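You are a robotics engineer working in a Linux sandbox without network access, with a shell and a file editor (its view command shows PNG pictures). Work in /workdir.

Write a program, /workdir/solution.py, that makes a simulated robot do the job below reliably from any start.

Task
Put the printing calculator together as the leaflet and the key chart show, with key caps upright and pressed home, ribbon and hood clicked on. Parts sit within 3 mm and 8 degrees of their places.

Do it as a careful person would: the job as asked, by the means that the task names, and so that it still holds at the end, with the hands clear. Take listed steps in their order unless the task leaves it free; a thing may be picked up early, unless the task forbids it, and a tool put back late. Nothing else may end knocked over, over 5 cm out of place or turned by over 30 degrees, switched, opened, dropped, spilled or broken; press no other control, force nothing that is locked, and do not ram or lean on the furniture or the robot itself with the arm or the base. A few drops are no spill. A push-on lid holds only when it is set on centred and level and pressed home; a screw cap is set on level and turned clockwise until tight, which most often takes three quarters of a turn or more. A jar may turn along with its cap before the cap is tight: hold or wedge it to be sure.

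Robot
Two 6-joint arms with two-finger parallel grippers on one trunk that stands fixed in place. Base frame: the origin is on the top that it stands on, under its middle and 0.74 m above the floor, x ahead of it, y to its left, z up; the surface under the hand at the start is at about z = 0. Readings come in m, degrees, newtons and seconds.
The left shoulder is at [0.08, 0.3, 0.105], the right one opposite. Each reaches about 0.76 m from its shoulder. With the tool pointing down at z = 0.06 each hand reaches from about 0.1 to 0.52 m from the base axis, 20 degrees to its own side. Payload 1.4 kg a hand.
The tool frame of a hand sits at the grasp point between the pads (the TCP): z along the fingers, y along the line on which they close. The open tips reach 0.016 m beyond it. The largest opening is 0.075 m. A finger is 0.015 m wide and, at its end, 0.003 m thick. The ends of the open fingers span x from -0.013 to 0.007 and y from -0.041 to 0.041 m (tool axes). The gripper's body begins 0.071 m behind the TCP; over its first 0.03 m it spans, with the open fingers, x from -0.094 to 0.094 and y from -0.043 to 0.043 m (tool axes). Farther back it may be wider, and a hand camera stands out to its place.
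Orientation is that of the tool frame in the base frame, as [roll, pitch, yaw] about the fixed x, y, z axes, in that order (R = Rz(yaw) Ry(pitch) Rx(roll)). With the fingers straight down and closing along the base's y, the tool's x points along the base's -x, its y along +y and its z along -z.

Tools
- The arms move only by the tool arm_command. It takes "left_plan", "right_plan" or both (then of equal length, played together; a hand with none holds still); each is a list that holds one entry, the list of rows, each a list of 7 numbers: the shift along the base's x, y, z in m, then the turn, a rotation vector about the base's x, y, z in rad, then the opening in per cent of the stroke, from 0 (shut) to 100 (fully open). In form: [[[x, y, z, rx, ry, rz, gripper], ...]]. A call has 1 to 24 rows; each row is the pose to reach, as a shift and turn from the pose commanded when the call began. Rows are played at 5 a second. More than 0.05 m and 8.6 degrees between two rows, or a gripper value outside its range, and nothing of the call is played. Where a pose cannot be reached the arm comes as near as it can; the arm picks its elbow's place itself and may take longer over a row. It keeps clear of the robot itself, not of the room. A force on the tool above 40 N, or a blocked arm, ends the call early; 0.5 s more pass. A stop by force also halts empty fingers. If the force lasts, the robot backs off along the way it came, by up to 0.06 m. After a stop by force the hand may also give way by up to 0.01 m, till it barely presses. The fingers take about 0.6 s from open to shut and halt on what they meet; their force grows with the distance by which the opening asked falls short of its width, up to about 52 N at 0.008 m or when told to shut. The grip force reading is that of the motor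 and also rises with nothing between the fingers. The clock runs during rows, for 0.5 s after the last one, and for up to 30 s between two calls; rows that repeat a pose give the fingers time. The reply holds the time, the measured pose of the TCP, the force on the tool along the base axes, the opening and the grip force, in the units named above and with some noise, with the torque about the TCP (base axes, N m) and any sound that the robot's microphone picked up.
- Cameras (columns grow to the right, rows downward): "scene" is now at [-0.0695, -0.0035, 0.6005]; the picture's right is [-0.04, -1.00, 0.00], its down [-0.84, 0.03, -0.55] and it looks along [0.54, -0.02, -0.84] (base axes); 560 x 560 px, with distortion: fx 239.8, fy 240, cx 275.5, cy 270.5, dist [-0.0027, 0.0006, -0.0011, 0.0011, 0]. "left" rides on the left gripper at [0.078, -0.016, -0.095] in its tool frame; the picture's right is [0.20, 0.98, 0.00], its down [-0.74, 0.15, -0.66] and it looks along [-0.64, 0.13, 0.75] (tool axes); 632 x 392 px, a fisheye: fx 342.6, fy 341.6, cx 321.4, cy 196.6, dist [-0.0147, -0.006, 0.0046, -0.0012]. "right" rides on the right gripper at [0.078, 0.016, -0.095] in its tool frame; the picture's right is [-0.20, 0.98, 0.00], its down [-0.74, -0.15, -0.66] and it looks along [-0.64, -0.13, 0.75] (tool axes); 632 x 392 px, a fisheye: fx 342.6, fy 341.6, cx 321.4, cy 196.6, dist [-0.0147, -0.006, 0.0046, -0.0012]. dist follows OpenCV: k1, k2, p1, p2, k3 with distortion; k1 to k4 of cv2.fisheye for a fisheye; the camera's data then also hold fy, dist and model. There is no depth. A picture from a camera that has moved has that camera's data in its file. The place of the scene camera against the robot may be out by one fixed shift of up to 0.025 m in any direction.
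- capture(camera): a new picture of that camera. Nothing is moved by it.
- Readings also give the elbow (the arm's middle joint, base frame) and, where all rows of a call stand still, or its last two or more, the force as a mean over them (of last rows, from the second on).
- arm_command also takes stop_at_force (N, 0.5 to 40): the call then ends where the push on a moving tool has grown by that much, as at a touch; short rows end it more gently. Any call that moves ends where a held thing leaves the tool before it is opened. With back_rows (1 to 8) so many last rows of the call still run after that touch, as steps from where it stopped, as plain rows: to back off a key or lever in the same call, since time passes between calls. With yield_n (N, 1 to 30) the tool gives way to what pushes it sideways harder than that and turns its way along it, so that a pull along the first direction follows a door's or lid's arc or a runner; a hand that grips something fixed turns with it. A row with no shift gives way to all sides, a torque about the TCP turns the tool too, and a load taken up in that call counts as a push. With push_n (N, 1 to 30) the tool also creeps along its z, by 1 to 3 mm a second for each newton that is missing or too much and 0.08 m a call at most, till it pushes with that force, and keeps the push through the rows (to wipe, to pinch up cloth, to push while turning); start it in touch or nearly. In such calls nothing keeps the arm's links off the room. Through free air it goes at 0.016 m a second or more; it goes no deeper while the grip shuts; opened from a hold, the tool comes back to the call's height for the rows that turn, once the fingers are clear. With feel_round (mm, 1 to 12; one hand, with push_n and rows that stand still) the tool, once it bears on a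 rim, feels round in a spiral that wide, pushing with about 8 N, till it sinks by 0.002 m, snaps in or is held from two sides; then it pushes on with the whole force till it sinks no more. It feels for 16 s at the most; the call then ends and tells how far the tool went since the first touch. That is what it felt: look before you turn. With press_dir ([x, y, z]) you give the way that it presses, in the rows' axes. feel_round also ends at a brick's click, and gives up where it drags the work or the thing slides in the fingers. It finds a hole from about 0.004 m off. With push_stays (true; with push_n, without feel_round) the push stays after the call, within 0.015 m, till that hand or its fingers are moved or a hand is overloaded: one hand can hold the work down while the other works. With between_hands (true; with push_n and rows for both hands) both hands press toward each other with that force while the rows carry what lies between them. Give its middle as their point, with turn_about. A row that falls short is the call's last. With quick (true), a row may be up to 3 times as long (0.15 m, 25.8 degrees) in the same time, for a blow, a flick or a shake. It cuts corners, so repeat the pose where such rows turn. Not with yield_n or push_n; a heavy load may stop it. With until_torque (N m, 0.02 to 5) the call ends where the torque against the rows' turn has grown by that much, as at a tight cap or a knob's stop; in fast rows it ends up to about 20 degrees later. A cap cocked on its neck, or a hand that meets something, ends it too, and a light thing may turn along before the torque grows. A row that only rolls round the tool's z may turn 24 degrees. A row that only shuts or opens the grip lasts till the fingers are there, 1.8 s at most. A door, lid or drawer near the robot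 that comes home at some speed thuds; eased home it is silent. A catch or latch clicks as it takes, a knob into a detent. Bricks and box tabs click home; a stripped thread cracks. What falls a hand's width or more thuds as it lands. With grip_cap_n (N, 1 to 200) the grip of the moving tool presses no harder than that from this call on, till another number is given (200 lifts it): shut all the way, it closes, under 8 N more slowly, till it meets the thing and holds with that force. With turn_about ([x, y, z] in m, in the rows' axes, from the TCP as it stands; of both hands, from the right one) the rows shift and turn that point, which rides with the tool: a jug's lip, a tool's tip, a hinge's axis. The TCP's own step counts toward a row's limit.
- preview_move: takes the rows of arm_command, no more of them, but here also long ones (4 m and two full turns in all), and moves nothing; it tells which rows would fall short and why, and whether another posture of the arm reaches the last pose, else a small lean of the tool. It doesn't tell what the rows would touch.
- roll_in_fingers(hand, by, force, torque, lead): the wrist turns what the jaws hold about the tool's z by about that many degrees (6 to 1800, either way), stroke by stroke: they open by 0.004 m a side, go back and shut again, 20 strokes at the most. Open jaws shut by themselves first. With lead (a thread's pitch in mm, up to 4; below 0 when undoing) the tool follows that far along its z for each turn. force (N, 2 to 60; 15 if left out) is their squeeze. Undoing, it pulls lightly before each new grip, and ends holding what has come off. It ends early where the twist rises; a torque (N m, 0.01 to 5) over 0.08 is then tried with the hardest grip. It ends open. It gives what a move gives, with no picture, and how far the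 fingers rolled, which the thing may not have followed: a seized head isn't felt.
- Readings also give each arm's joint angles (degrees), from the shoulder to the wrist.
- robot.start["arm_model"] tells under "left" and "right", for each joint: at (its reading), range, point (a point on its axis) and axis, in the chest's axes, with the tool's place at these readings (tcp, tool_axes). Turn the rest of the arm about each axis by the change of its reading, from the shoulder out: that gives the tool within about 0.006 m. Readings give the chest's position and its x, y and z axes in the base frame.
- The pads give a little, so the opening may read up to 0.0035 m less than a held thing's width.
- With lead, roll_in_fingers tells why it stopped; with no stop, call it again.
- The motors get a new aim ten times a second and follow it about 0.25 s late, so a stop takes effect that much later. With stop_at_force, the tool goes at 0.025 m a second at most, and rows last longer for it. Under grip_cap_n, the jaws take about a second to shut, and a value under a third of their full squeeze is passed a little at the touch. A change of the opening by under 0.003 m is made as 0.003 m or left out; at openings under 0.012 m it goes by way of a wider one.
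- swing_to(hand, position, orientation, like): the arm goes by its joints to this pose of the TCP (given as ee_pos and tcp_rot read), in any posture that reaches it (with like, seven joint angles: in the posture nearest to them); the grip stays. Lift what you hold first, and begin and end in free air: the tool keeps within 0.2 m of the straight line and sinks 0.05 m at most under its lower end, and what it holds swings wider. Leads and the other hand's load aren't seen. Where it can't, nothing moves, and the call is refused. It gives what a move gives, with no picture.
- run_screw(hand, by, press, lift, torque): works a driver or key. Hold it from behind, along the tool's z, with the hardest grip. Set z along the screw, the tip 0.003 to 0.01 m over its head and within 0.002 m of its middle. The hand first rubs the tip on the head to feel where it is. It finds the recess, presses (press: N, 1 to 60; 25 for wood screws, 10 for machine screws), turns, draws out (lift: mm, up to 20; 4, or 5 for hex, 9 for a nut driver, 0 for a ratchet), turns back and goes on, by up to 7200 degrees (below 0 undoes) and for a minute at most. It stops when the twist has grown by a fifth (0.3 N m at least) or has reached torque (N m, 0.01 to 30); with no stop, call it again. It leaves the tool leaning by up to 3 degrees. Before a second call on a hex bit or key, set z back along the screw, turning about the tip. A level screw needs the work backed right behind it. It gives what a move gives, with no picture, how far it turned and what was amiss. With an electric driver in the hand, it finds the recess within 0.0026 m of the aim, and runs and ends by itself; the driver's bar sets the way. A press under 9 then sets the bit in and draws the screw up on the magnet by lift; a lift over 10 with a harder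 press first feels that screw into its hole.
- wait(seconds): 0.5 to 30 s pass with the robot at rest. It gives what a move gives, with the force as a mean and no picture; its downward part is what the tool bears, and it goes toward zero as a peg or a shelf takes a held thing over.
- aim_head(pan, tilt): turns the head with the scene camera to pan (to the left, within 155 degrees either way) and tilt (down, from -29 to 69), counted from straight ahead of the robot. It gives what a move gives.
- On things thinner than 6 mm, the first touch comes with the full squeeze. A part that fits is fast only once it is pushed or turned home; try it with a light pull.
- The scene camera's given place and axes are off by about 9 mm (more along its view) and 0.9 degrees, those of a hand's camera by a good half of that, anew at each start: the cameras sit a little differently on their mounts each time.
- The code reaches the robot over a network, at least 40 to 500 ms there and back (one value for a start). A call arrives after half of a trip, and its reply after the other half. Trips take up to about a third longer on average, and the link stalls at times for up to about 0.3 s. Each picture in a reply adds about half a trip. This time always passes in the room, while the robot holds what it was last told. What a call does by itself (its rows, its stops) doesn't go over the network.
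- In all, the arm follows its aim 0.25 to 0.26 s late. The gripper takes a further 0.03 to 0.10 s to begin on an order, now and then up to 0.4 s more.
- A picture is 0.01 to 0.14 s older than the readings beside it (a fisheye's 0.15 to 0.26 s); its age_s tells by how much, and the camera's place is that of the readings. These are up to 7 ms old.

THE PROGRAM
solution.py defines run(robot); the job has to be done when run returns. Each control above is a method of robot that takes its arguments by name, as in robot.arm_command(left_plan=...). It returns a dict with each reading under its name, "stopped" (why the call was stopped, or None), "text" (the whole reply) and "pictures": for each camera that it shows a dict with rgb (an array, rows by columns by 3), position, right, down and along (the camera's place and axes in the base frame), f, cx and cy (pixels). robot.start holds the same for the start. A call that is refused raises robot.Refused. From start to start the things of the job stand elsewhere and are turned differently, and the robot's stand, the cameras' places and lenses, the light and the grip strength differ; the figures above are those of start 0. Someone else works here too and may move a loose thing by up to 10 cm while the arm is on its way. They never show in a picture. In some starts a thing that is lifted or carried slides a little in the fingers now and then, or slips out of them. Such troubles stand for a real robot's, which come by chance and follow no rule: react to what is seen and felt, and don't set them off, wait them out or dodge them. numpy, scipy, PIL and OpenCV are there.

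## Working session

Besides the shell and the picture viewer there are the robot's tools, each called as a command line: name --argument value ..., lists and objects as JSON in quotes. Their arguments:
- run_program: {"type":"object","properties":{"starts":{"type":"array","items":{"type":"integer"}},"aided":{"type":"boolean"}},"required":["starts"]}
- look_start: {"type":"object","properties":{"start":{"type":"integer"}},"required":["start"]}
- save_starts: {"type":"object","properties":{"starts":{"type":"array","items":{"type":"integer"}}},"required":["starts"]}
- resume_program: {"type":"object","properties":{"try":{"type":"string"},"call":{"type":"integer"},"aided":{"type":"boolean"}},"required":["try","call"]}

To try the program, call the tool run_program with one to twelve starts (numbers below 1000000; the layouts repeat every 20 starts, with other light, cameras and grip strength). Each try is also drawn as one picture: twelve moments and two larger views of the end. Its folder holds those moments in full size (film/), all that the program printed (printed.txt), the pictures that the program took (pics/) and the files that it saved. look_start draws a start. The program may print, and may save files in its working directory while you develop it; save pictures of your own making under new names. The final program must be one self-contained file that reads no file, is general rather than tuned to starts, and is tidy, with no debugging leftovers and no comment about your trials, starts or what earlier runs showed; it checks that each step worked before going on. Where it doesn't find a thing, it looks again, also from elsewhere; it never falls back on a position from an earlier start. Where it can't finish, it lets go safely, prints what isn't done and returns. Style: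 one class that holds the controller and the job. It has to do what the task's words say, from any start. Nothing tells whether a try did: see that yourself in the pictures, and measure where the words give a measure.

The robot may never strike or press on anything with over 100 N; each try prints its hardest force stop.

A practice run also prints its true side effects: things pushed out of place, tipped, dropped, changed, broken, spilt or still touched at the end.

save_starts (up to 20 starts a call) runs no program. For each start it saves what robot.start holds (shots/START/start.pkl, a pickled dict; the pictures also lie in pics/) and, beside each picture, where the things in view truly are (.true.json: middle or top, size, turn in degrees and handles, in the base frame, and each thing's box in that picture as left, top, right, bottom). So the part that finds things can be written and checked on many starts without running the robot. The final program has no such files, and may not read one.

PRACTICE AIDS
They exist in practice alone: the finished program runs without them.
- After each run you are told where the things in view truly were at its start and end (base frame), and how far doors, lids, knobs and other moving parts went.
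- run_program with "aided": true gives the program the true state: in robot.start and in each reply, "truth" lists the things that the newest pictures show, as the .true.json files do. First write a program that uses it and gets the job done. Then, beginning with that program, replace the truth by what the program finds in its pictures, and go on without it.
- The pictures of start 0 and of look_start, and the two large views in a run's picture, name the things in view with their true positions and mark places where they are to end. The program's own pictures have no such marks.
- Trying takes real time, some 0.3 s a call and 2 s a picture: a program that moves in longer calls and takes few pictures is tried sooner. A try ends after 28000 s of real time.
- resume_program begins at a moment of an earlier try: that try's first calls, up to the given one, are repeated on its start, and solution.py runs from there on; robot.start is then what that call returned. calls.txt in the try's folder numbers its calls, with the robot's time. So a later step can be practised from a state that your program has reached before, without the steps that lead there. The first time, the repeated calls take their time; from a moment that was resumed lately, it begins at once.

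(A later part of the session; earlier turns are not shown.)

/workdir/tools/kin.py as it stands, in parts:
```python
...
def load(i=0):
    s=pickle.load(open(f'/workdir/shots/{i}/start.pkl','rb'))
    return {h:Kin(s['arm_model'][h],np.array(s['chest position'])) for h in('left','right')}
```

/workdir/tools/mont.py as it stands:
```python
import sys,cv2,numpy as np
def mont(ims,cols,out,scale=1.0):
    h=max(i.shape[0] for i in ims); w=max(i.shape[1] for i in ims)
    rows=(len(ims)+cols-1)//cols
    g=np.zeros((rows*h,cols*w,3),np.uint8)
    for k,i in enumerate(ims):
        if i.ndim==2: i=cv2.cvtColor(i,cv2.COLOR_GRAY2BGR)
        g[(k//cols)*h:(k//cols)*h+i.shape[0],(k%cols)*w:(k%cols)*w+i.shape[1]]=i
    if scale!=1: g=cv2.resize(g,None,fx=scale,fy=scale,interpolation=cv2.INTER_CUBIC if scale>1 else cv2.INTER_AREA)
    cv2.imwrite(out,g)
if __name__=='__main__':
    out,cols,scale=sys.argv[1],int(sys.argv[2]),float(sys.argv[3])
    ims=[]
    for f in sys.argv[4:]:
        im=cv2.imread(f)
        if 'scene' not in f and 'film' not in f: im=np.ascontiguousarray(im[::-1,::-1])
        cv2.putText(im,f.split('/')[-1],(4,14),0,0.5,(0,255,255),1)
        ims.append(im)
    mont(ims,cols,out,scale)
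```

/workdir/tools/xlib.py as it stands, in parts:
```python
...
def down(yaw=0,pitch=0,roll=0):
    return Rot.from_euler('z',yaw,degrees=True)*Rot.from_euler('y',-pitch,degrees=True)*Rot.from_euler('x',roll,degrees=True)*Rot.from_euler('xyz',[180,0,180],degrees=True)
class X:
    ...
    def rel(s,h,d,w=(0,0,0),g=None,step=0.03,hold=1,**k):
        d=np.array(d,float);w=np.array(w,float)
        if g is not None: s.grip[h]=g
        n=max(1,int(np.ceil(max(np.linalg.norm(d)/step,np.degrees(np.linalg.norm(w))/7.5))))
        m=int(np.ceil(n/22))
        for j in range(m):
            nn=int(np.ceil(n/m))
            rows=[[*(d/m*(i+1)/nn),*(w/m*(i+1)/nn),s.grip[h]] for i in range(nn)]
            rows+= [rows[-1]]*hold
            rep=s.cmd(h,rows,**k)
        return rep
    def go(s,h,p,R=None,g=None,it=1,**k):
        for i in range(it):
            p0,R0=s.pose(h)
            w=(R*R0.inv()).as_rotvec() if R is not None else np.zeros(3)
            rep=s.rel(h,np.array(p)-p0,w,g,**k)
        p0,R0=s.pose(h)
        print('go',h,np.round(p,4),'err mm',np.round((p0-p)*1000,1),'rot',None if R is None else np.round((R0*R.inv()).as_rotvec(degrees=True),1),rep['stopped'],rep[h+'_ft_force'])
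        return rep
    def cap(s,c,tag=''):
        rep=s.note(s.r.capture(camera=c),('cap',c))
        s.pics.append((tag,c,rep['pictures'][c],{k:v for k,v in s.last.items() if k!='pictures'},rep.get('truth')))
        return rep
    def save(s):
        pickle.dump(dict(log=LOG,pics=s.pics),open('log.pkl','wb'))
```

View /workdir/scratch/z1.png

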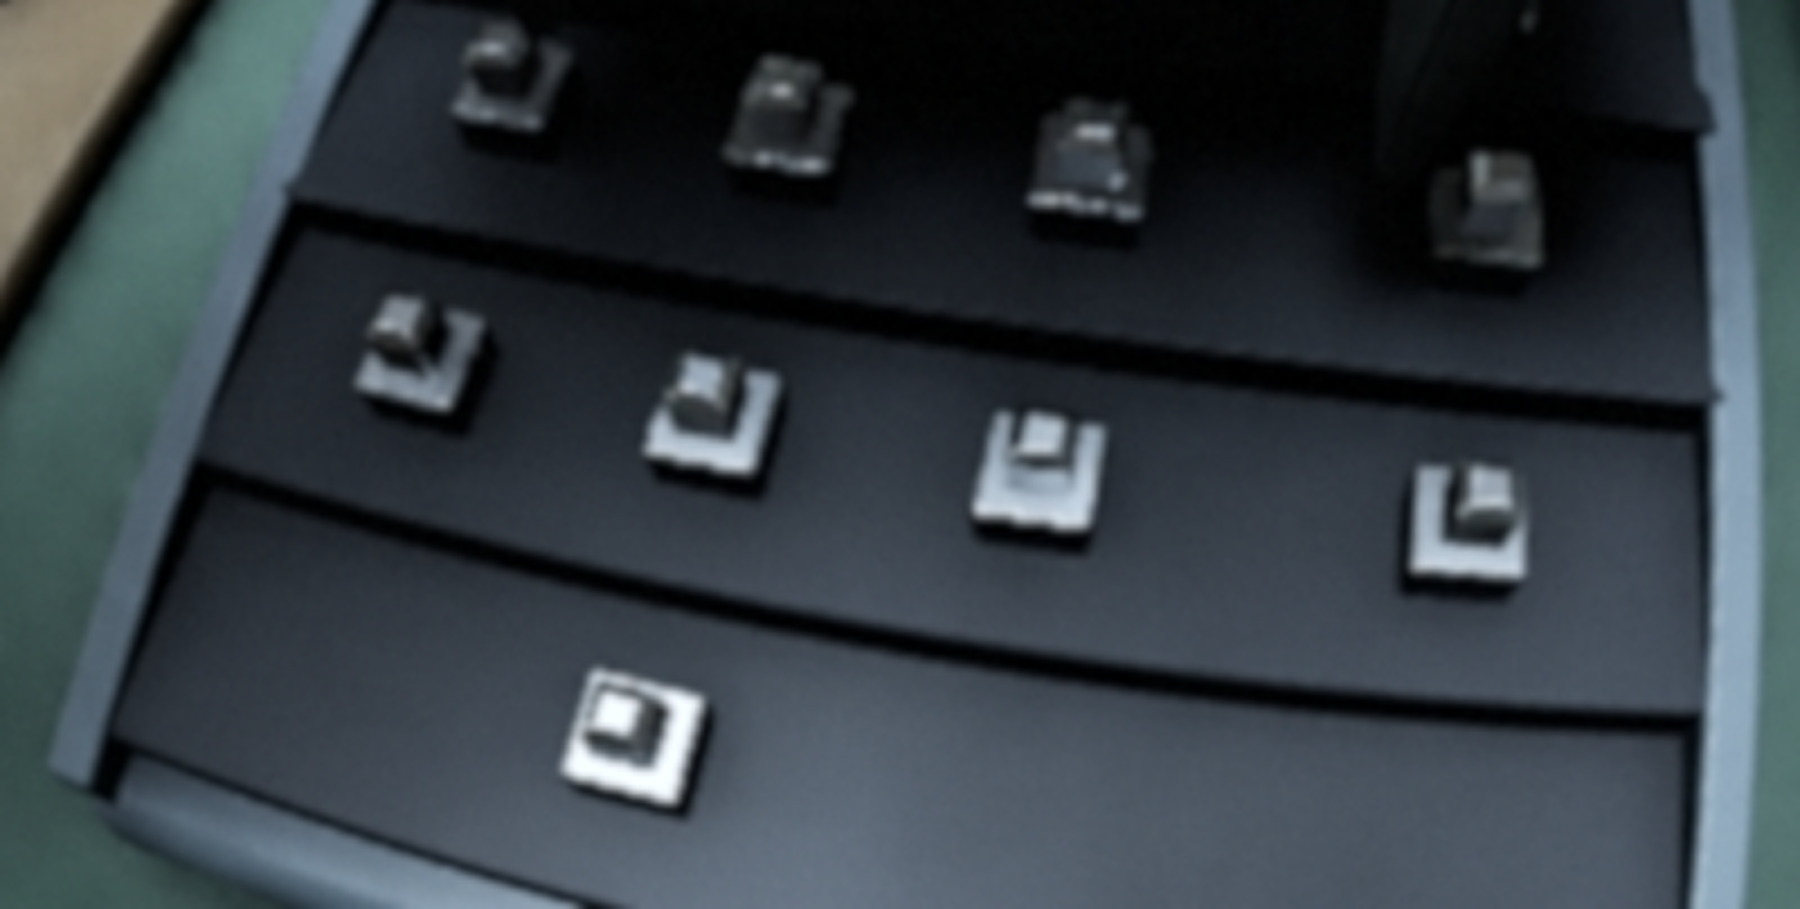

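```bash
cd /workdir; cat > scratch/e2.py <<'EOF'
def run(robot):
    x=X(robot)
    try:
        x.go('right',[0.3,-0.33,0.15],down(0,0))
        x.go('left',[0.3,0.3,0.15],down(0,0))
        x.cap('scene')
        for h,sg in(('left',1),('right',-1)):
            V=[([0.36,0.24,0.08],0,0,100),([0.30,0.22,0.05],0,10,100),([0.27,0.25,0.06],0,-15,100),([0.3,0.2,0.07],-80,0,100),([0.36,0.22,0.07],80,0,100),
               ([0.27,0.1,0.11],0,0,100),([0.26,0.0,0.08],0,0,100),([0.30,0.0,0.1],0,-15,100),([0.33,0.0,0.1],0,20,0),([0.26,0.0,0.07],0,25,0),([0.39,0.0,0.11],0,20,100),([0.42,0.0,0.13],0,30,30),
               ([0.40,-0.02,0.13],-45,25,100),([0.41,-0.01,0.12],-90,30,100),([0.35,-0.01,0.1],-90,20,100),([0.28,-0.01,0.09],-90,10,100),([0.3,0.04,0.08],-90,35,100),([0.3,0.1,0.08],-90,35,100),([0.4,0.08,0.1],-90,35,100),([0.3,0.02,0.12],-130,0,100),([0.3,0.05,0.13],-40,0,0),([0.3,0.33,0.15],0,0,100)]
            if h=='right':
                V=[([0.42,0.23,0.07],0,0,100),([0.41,0.23,0.06],0,30,100),([0.34,0.28,0.05],0,0,100),([0.34,0.29,0.05],0,30,100),([0.34,0.3,0.07],-70,0,100),([0.34,0.19,0.09],0,0,100),([0.34,0.19,0.08],0,30,100),([0.35,0.2,0.09],-90,20,100),([0.42,0.22,0.08],-90,20,100),([0.26,0.23,0.06],0,0,100)]+V[5:]
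            for p,yaw,pit,g in V:
                x.go(h,[p[0],sg*p[1],p[2]],down(sg*yaw,pit),g=g,hold=3); x.cap(h,'view')
        h='left'
        x.go(h,[0.3,0.1,0.12],down(0,10),g=30)
        x.go(h,[0.29,0.0,0.08],down(0,10),hold=3); x.cap(h,'step')
        for ax in range(3):
            for s in (1,1,1,1,1,1,-1,-1,-1,-1,-1,-1):
                d=np.zeros(3); d[ax]=s*0.0007
                r=x.rel(h,d,hold=2); print(ax,s,r[h+'_ee_pos'],r[h+'_tcp_rot'],r[h+'_ft_force']); x.cap(h,'step')
    finally:
        x.save()
EOF
cat tools/xlib.py scratch/e2.py > solution.py
```

```text
(no output)
```

run_program --starts '[0]' --aided true

```text
start 0: the program crashed; ended at 13 s after 12 calls; force stops 0; side effects: none; picture: runs/004_start0/film.png
truly, at the start (base frame, m): paper roll middle [0.34, -0.185, 0.028], turned -90.0 degrees; zero key cap middle [0.226, 0.244, 0.011], turned -98.0 degrees; one key cap middle [0.344, 0.244, 0.011], turned -91.0 degrees; two key cap middle [0.255, -0.17, 0.011], turned 6.0 degrees; three key cap middle [0.404, 0.184, 0.011], turned -94.0 degrees; four key cap middle [0.284, 0.244, 0.011], turned -177.0 degrees; five key cap middle [0.404, 0.304, 0.011], turned -97.0 degrees; six key cap middle [0.255, -0.29, 0.011], turned -90.0 degrees; seven key cap middle [0.344, 0.184, 0.011], turned 7.0 degrees; eight key cap middle [0.255, -0.23, 0.011], turned -93.0 degrees; nine key cap middle [0.344, 0.304, 0.011], turned -176.0 degrees; total key cap middle [0.284, 0.184, 0.011], turned -96.0 degrees; plus key cap middle [0.404, 0.244, 0.011], turned -89.0 degrees; minus key cap middle [0.284, 0.304, 0.011], turned 8.0 degrees; ribbon cassette middle [0.34, -0.285, 0.012], turned -90.0 degrees; printer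 hood middle [0.423, -0.23, 0.016], turned -90.0 degrees
truly, at the end (base frame, m): paper roll middle [0.34, -0.185, 0.028], turned -90.0 degrees; zero key cap middle [0.226, 0.244, 0.011], turned -98.0 degrees; one key cap middle [0.344, 0.244, 0.011], turned -91.0 degrees; two key cap middle [0.255, -0.17, 0.011], turned 6.0 degrees; three key cap middle [0.404, 0.184, 0.011], turned -94.0 degrees; four key cap middle [0.284, 0.244, 0.011], turned -177.0 degrees; five key cap middle [0.404, 0.304, 0.011], turned -97.0 degrees; six key cap middle [0.255, -0.29, 0.011], turned -90.0 degrees; seven key cap middle [0.344, 0.184, 0.011], turned 7.0 degrees; eight key cap middle [0.255, -0.23, 0.011], turned -93.0 degrees; nine key cap middle [0.344, 0.304, 0.011], turned -176.0 degrees; total key cap middle [0.284, 0.184, 0.011], turned -96.0 degrees; plus key cap middle [0.404, 0.244, 0.011], turned -89.0 degrees; minus key cap middle [0.284, 0.304, 0.011], turned 8.0 degrees; ribbon cassette middle [0.34, -0.285, 0.012], turned -90.0 degrees; printer hood middle [0.423, -0.23, 0.016], turned -90.0 degrees
go right [ 0.3  -0.33  0.15] err mm [ 0.2 -0.5  0. ] rot [ 0.1 -0.1 -0.1] None [0.8, -0.3, 0.1]
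go left [0.3  0.3  0.15] err mm [ 1.2 -1.7 -1. ] rot [-0.1 -0.2  0.1] None [0.7, 0.4, 0.7]
go left [0.36 0.24 0.08] err mm [-4.1  1.1  1.5] rot [-0.2  0.2  0. ] None [-1.1, 0.6, 0.0]
go left [0.3  0.22 0.05] err mm [ 3.5  0.5 -1.1] rot [ 0.   0.4 -0.3] None [1.1, -0.5, 0.7]
go left [0.27 0.25 0.06] err mm [-1.   0.3  0. ] rot [ 0.8 -0.6 -0. ] None [-0.9, 0.5, -0.1]
go left [0.3  0.2  0.07] err mm [-0.1  1.4  0.4] rot [0.3 0.7 0.3] None [1.2, -1.7, 0.6]
Traceback (most recent call last):
  File "solution.py", line 56, in run
    x.go(h,[p[0],sg*p[1],p[2]],down(sg*yaw,pit),g=g,hold=3); x.cap(h,'view')
    ~~~~^^^^^^^^^^^^^^^^^^^^^^^^^^^^^^^^^^^^^^^^^^^^^^^^^^^
  File "solution.py", line 33, in go
    rep=s.rel(h,np.array(p)-p0,w,g,**k)
  File "solution.py", line 27, in rel
    rep=s.cmd(h,rows,**k)
  File "solution.py", line 17, in cmd
    return s.note(s.r.arm_command(**{h+'_plan':[rows]},**k),('cmd',h,rows,k))
                  ~~~~~~~~~~~~~~~^^^^^^^^^^^^^^^^^^^^^^^^^^
Refused: the rows must be a list of 1 to 24 entries
```

```bash
cd /workdir; sed -i 's|m=int(np.ceil(n/22))|m=int(np.ceil(n/(24-hold)))|' tools/xlib.py; cat tools/xlib.py scratch/e2.py > solution.py
```

```text
(no output)
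```

run_program --starts '[0]' --aided true

```text
start 0: the program ran to its end; ended at 173 s after 177 calls; force stops 0; side effects: none; picture: runs/005_start0/film.png
truly, at the start (base frame, m): paper roll middle [0.34, -0.185, 0.028], turned -90.0 degrees; zero key cap middle [0.226, 0.244, 0.011], turned -98.0 degrees; one key cap middle [0.344, 0.244, 0.011], turned -91.0 degrees; two key cap middle [0.255, -0.17, 0.011], turned 6.0 degrees; three key cap middle [0.404, 0.184, 0.011], turned -94.0 degrees; four key cap middle [0.284, 0.244, 0.011], turned -177.0 degrees; five key cap middle [0.404, 0.304, 0.011], turned -97.0 degrees; six key cap middle [0.255, -0.29, 0.011], turned -90.0 degrees; seven key cap middle [0.344, 0.184, 0.011], turned 7.0 degrees; eight key cap middle [0.255, -0.23, 0.011], turned -93.0 degrees; nine key cap middle [0.344, 0.304, 0.011], turned -176.0 degrees; total key cap middle [0.284, 0.184, 0.011], turned -96.0 degrees; plus key cap middle [0.404, 0.244, 0.011], turned -89.0 degrees; minus key cap middle [0.284, 0.304, 0.011], turned 8.0 degrees; ribbon cassette middle [0.34, -0.285, 0.012], turned -90.0 degrees; printer hood middle [0.423, -0.23, 0.016], turned -90.0 degrees
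truly, at the end (base frame, m): paper roll middle [0.34, -0.185, 0.028], turned -90.0 degrees; zero key cap middle [0.226, 0.244, 0.011], turned -98.0 degrees; one key cap middle [0.326, 0.278, 0.011], turned -80.0 degrees; two key cap middle [0.255, -0.17, 0.011], turned 6.0 degrees; three key cap middle [0.404, 0.184, 0.011], turned -94.0 degrees; four key cap middle [0.284, 0.244, 0.011], turned -177.0 degrees; five key cap middle [0.404, 0.304, 0.011], turned -97.0 degrees; six key cap middle [0.255, -0.29, 0.011], turned -90.0 degrees; seven key cap middle [0.344, 0.184, 0.011], turned 7.0 degrees; eight key cap middle [0.255, -0.23, 0.011], turned -93.0 degrees; nine key cap middle [0.344, 0.304, 0.011], turned -176.0 degrees; total key cap middle [0.284, 0.184, 0.011], turned -96.0 degrees; plus key cap middle [0.404, 0.244, 0.011], turned -89.0 degrees; minus key cap middle [0.284, 0.304, 0.011], turned 8.0 degrees; ribbon cassette middle [0.34, -0.285, 0.012], turned -90.0 degrees; printer hood middle [0.423, -0.23, 0.016], turned -90.0 degrees
3] None [-0.3, 0.6, -0.6]
0 1 [0.2903, 0.0009, 0.0793] [179.7, 10.1, 179.6] [-0.7, 0.9, -0.4]
0 1 [0.2918, -0.0004, 0.08] [179.9, 10.2, 179.7] [-0.5, 1.3, -0.5]
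0 1 [0.2921, -0.0006, 0.0797] [179.9, 10.2, 179.7] [-1.4, 0.7, 0.4]
0 1 [0.2922, -0.0006, 0.0797] [179.9, 10.2, 179.7] [-0.3, 1.3, 0.9]
0 1 [0.2936, -0.0009, 0.0807] [-180.0, 10.4, 179.8] [-1.1, 0.9, 0.0]
0 1 [0.2941, -0.0014, 0.0805] [-180.0, 10.4, 179.8] [-0.5, 0.3, -0.4]
0 -1 [0.2941, -0.0014, 0.0805] [-179.9, 10.4, 179.8] [-1.0, -0.1, 1.1]
0 -1 [0.2937, -0.0018, 0.0806] [-179.9, 10.4, 179.7] [0.6, 1.2, -0.5]
0 -1 [0.2937, -0.0018, 0.0806] [-179.9, 10.4, 179.7] [-0.7, 0.6, -0.2]
0 -1 [0.2935, -0.0017, 0.0806] [-180.0, 10.4, 179.7] [-0.7, 0.4, -0.1]
0 -1 [0.2926, -0.0022, 0.0806] [-180.0, 10.4, 179.7] [0.5, 0.0, 0.8]
0 -1 [0.2921, -0.0015, 0.0798] [179.9, 10.3, 179.7] [0.5, -0.7, 0.6]
1 1 [0.2911, -0.0005, 0.0786] [179.7, 10.1, 179.6] [1.3, -0.9, 0.2]
1 1 [0.2911, -0.0005, 0.0786] [179.7, 10.1, 179.6] [0.1, -0.9, 0.1]
1 1 [0.2909, 0.0008, 0.0779] [179.6, 10.0, 179.7] [0.7, -1.3, 0.8]
1 1 [0.291, 0.0013, 0.0781] [179.6, 10.0, 179.7] [0.3, -0.3, -0.4]
1 1 [0.291, 0.0014, 0.0781] [179.6, 10.0, 179.7] [0.9, -0.9, 1.1]
1 1 [0.2908, 0.0025, 0.0785] [179.6, 10.0, 179.7] [0.5, -0.6, 0.9]
1 -1 [0.2907, 0.002, 0.0783] [179.6, 10.1, 179.7] [0.1, -0.4, 1.0]
1 -1 [0.2906, 0.0019, 0.0784] [179.6, 10.1, 179.7] [-0.6, 0.2, 0.0]
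1 -1 [0.2904, 0.0015, 0.0786] [179.7, 10.1, 179.6] [0.1, 0.5, -0.1]
1 -1 [0.2908, 0.0016, 0.0789] [179.7, 10.1, 179.7] [-0.2, 1.1, -0.3]
1 -1 [0.2913, 0.0005, 0.0799] [179.9, 10.3, 179.7] [-0.7, 0.8, -0.3]
1 -1 [0.2913, 0.0002, 0.08] [179.9, 10.3, 179.7] [-0.5, 2.2, -0.1]
2 1 [0.2917, -0.0008, 0.0816] [180.0, 10.4, 179.7] [-0.3, 0.2, 0.2]
2 1 [0.2914, -0.0005, 0.0817] [180.0, 10.3, 179.6] [-0.2, 1.8, 0.3]
2 1 [0.2915, -0.0006, 0.0823] [180.0, 10.4, 179.6] [0.2, -0.6, -0.1]
2 1 [0.2908, -0.0009, 0.0828] [179.9, 10.3, 179.7] [-1.5, 3.1, -0.7]
2 1 [0.291, -0.0007, 0.083] [-180.0, 10.3, 179.7] [-0.5, 1.8, -0.9]
2 1 [0.2918, -0.0006, 0.0841] [-180.0, 10.4, 179.7] [-0.5, 0.2, -1.1]
2 -1 [0.2917, -0.0007, 0.0841] [-180.0, 10.4, 179.7] [-0.6, 1.0, 0.6]
2 -1 [0.2917, -0.0007, 0.0841] [-180.0, 10.4, 179.7] [-0.6, -0.2, -0.7]
2 -1 [0.2917, -0.0009, 0.084] [-180.0, 10.4, 179.7] [0.2, -1.1, -0.4]
2 -1 [0.2915, -0.0012, 0.0833] [-179.9, 10.4, 179.7] [0.0, 0.3, 0.0]
2 -1 [0.2915, -0.0012, 0.0832] [180.0, 10.4, 179.7] [-0.1, 0.5, -0.5]
2 -1 [0.2911, -0.0006, 0.0812] [180.0, 10.3, 179.7] [0.9, -0.2, 0.6]
```

```bash
cd /workdir; head -50 runs/005_start0/printed.txt; cat > scratch/v1.py <<'EOF'
import sys,pickle; sys.path.insert(0,'tools')
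from mont import *
L=pickle.load(open('runs/005_start0/log.pkl','rb'))
ims=[]
for k,(tag,c,p,r,t) in enumerate(L['pics']):
    if tag!='view': continue
    im=np.ascontiguousarray(p['rgb'][::-1,::-1,::-1]); cv2.putText(im,str(k),(4,14),0,0.5,(0,255,255),1); ims.append(im)
for j in range(0,len(ims),12): mont(ims[j:j+12],3,f'scratch/v{j//12}.png')
print(len(ims))
EOF
python3 scratch/v1.py
```

```text
go right [ 0.3  -0.33  0.15] err mm [ 0.2 -0.5  0. ] rot [ 0.1 -0.1 -0.1] None [0.8, -0.3, 0.1]
go left [0.3  0.3  0.15] err mm [ 1.2 -1.7 -1. ] rot [-0.1 -0.2  0.1] None [0.7, 0.4, 0.7]
go left [0.36 0.24 0.08] err mm [-4.1  1.1  1.5] rot [-0.2  0.2  0. ] None [-1.1, 0.6, 0.0]
go left [0.3  0.22 0.05] err mm [ 3.5  0.5 -1.1] rot [ 0.   0.4 -0.3] None [1.1, -0.5, 0.7]
go left [0.27 0.25 0.06] err mm [-1.   0.3  0. ] rot [ 0.8 -0.6 -0. ] None [-0.9, 0.5, -0.1]
go left [0.3  0.2  0.07] err mm [-0.1  1.4  0.4] rot [0.3 0.7 0.3] None [1.2, -1.7, 0.6]
go left [0.36 0.22 0.07] err mm [ 0.3 -1.4 -0.3] rot [ 0.2  0.5 -0.5] None [0.2, 0.2, -1.1]
go left [0.27 0.1  0.11] err mm [ 0.  -0.3  0.1] rot [-0.4 -0.2  0.5] None [-0.7, 0.5, -0.6]
go left [0.26 0.   0.08] err mm [0.1 0.  1.4] rot [-0.1  0.3 -0.4] None [-0.7, 1.4, -0.1]
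go left [0.3 0.  0.1] err mm [-9.3  0.6 -5.1] rot [ 0.2 -3.9  0.3] None [-0.5, 0.8, 0.0]
go left [0.33 0.   0.1 ] err mm [ 0.5  0.  -1.3] rot [ 0.2  0.8 -0.2] None [0.3, -1.3, -0.1]
go left [0.26 0.   0.07] err mm [-0.5 -0.9  0.1] rot [-0.2  0.2 -0.1] None [0.5, -1.1, 0.5]
go left [0.39 0.   0.11] err mm [2.1 1.1 1.5] rot [ 0.  -0.8  0.2] None [-0.6, 0.4, -0.2]
go left [0.42 0.   0.13] err mm [-1.  -1.1 -4.2] rot [ 0.5  1.  -0.1] None [1.9, -0.7, 0.5]
go left [ 0.4  -0.02  0.13] err mm [-1.9  0.9  3.8] rot [-0.6 -0.7  0.2] None [-0.7, 0.1, -0.1]
go left [ 0.41 -0.01  0.12] err mm [ 0.4 -0.5  0.1] rot [ 0.   0.1 -0.1] None [-1.0, 1.2, 0.3]
go left [ 0.35 -0.01  0.1 ] err mm [ 0.5 -0.7 -1.7] rot [ 0.3  0.6 -0.1] None [1.3, -0.8, 0.3]
go left [ 0.28 -0.01  0.09] err mm [ 0.4 -0.4 -2.2] rot [-0.2  0.1 -0. ] None [1.7, -0.9, 0.5]
go left [0.3  0.04 0.08] err mm [-0.1  0.6  1.2] rot [ 0.6 -0.1  0.3] None [0.5, 0.4, 0.7]
go left [0.3  0.1  0.08] err mm [ 0.7 -1.8 -0.5] rot [-0.3 -0.4  0.1] None [1.1, -0.3, 0.0]
go left [0.4  0.08 0.1 ] err mm [-2.6  2.   2.7] rot [-0.2 -0.1  0.1] None [-0.5, 0.9, -1.0]
go left [0.3  0.02 0.12] err mm [-0.1 -1.  -0.8] rot [-0.3  0.5  0.3] None [0.9, 0.2, -1.2]
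go left [0.3  0.05 0.13] err mm [ 1.9  0.8 -1.4] rot [ 0.4  0.7 -0.8] None [0.2, -0.4, -0.3]
go left [0.3  0.33 0.15] err mm [0.5 0.5 1.4] rot [ 0.1 -0.4  0.8] None [0.7, 0.3, 0.4]
go right [ 0.42 -0.23  0.07] err mm [-1.  -1.4  1.6] rot [ 0.  -0.2  0.4] None [-1.6, 0.0, -1.1]
go right [ 0.41 -0.23  0.06] err mm [ 1.7  1.8 -2.3] rot [-0.1  0.5 -0.3] None [0.7, -0.1, 1.0]
go right [ 0.34 -0.28  0.05] err mm [0.7 0.3 2.2] rot [-0.1 -0.6 -0.1] None [-1.8, -0.2, 0.3]
go right [ 0.34 -0.29  0.05] err mm [-0.3  1.  -1. ] rot [0.2 0.6 0.1] None [1.6, -0.1, 0.2]
go right [ 0.34 -0.3   0.07] err mm [-1.3 -1.3 -1.2] rot [ 0.7 -0.2 -0.3] None [-2.1, -0.2, -1.0]
go right [ 0.34 -0.19  0.09] err mm [ 0.  -0.8  1. ] rot [0.1 0.2 0.6] None [-1.1, -0.2, -0.5]
go right [ 0.34 -0.19  0.08] err mm [0.5 0.6 0.8] rot [ 0.1  0.4 -0.4] None [0.4, 1.0, 0.8]
go right [ 0.35 -0.2   0.09] err mm [-0.4  1.  -1.2] rot [ 0.3 -0.3  0.1] None [-1.0, 0.0, -0.2]
go right [ 0.42 -0.22  0.08] err mm [0.8 1.9 2.1] rot [-0.1 -0.1  0.1] None [-0.7, -0.7, -0.4]
go right [ 0.26 -0.23  0.06] err mm [ 1.6 -1.5 -1.9] rot [ 0.7 -0.  -0. ] None [-0.2, 0.2, 0.3]
go right [ 0.27 -0.1   0.11] err mm [-2.7 -0.4 -0.3] rot [-0.  -0.2 -0.3] None [-0.8, -1.2, -0.4]
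go right [ 0.26 -0.    0.08] err mm [ 2.  -1.1  1.9] rot [-0.   0.1  0.3] None [-0.1, -1.7, -0.6]
go right [ 0.3 -0.   0.1] err mm [-6.6  4.1 -7.3] rot [ 0.7 -4.8  0. ] None [-1.9, -2.0, -1.2]
go right [ 0.33 -0.    0.1 ] err mm [-2.7 -4.5  0.2] rot [-1.   1.9 -0.5] None [0.4, 1.1, 0.9]
go right [ 0.26 -0.    0.07] err mm [ 0.2 -1.2 -0.8] rot [-0.  -0.2 -0.1] None [0.9, 1.6, -0.7]
go right [ 0.39 -0.    0.11] err mm [-2.9  2.4  2.8] rot [ 0.3 -0.6  0.1] None [0.3, -0.9, -0.4]
go right [ 0.42 -0.    0.13] err mm [-0.2  1.1 -6.3] rot [-0.1  1.1  0.2] None [0.6, 0.9, 0.0]
go right [0.4  0.02 0.13] err mm [ 2.  -0.5  5.4] rot [ 0.9 -0.7 -0.6] None [-1.5, -0.1, 0.6]
go right [0.41 0.01 0.12] err mm [ 0.2 -0.2  1. ] rot [-0.4 -0.4  0.4] None [-1.6, -0.8, -0.7]
go right [0.35 0.01 0.1 ] err mm [-0.7 -1.3 -2.9] rot [-0.2  0.9 -0.1] None [1.7, 1.3, -0.7]
go right [0.28 0.01 0.09] err mm [0.4 1.8 0.7] rot [ 0.2 -0.3  0.1] None [1.1, 0.6, -0.4]
go right [ 0.3  -0.04  0.08] err mm [ 1.3 -0.6  0.3] rot [-0.1 -0.5 -0.3] None [0.3, 1.0, 0.3]
go right [ 0.3  -0.1   0.08] err mm [0.7 1.2 1.6] rot [0.1 0.2 0. ] None [0.4, 0.3, -0.3]
go right [ 0.4  -0.08  0.1 ] err mm [-2.6 -2.2 -0.9] rot [ 0.2 -0.   0. ] None [-0.4, 0.2, 0.1]
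go right [ 0.3  -0.02  0.12] err mm [ 0.7 -0.3  0.3] rot [ 0.2  0.1 -0.2] None [-0.2, -1.2, -0.7]
go right [ 0.3  -0.05  0.13] err mm [ 0.8  1.1 -3.1] rot [-0.4  0.6  0.8] None [-0.1, 0.5, 0.5]
49
```

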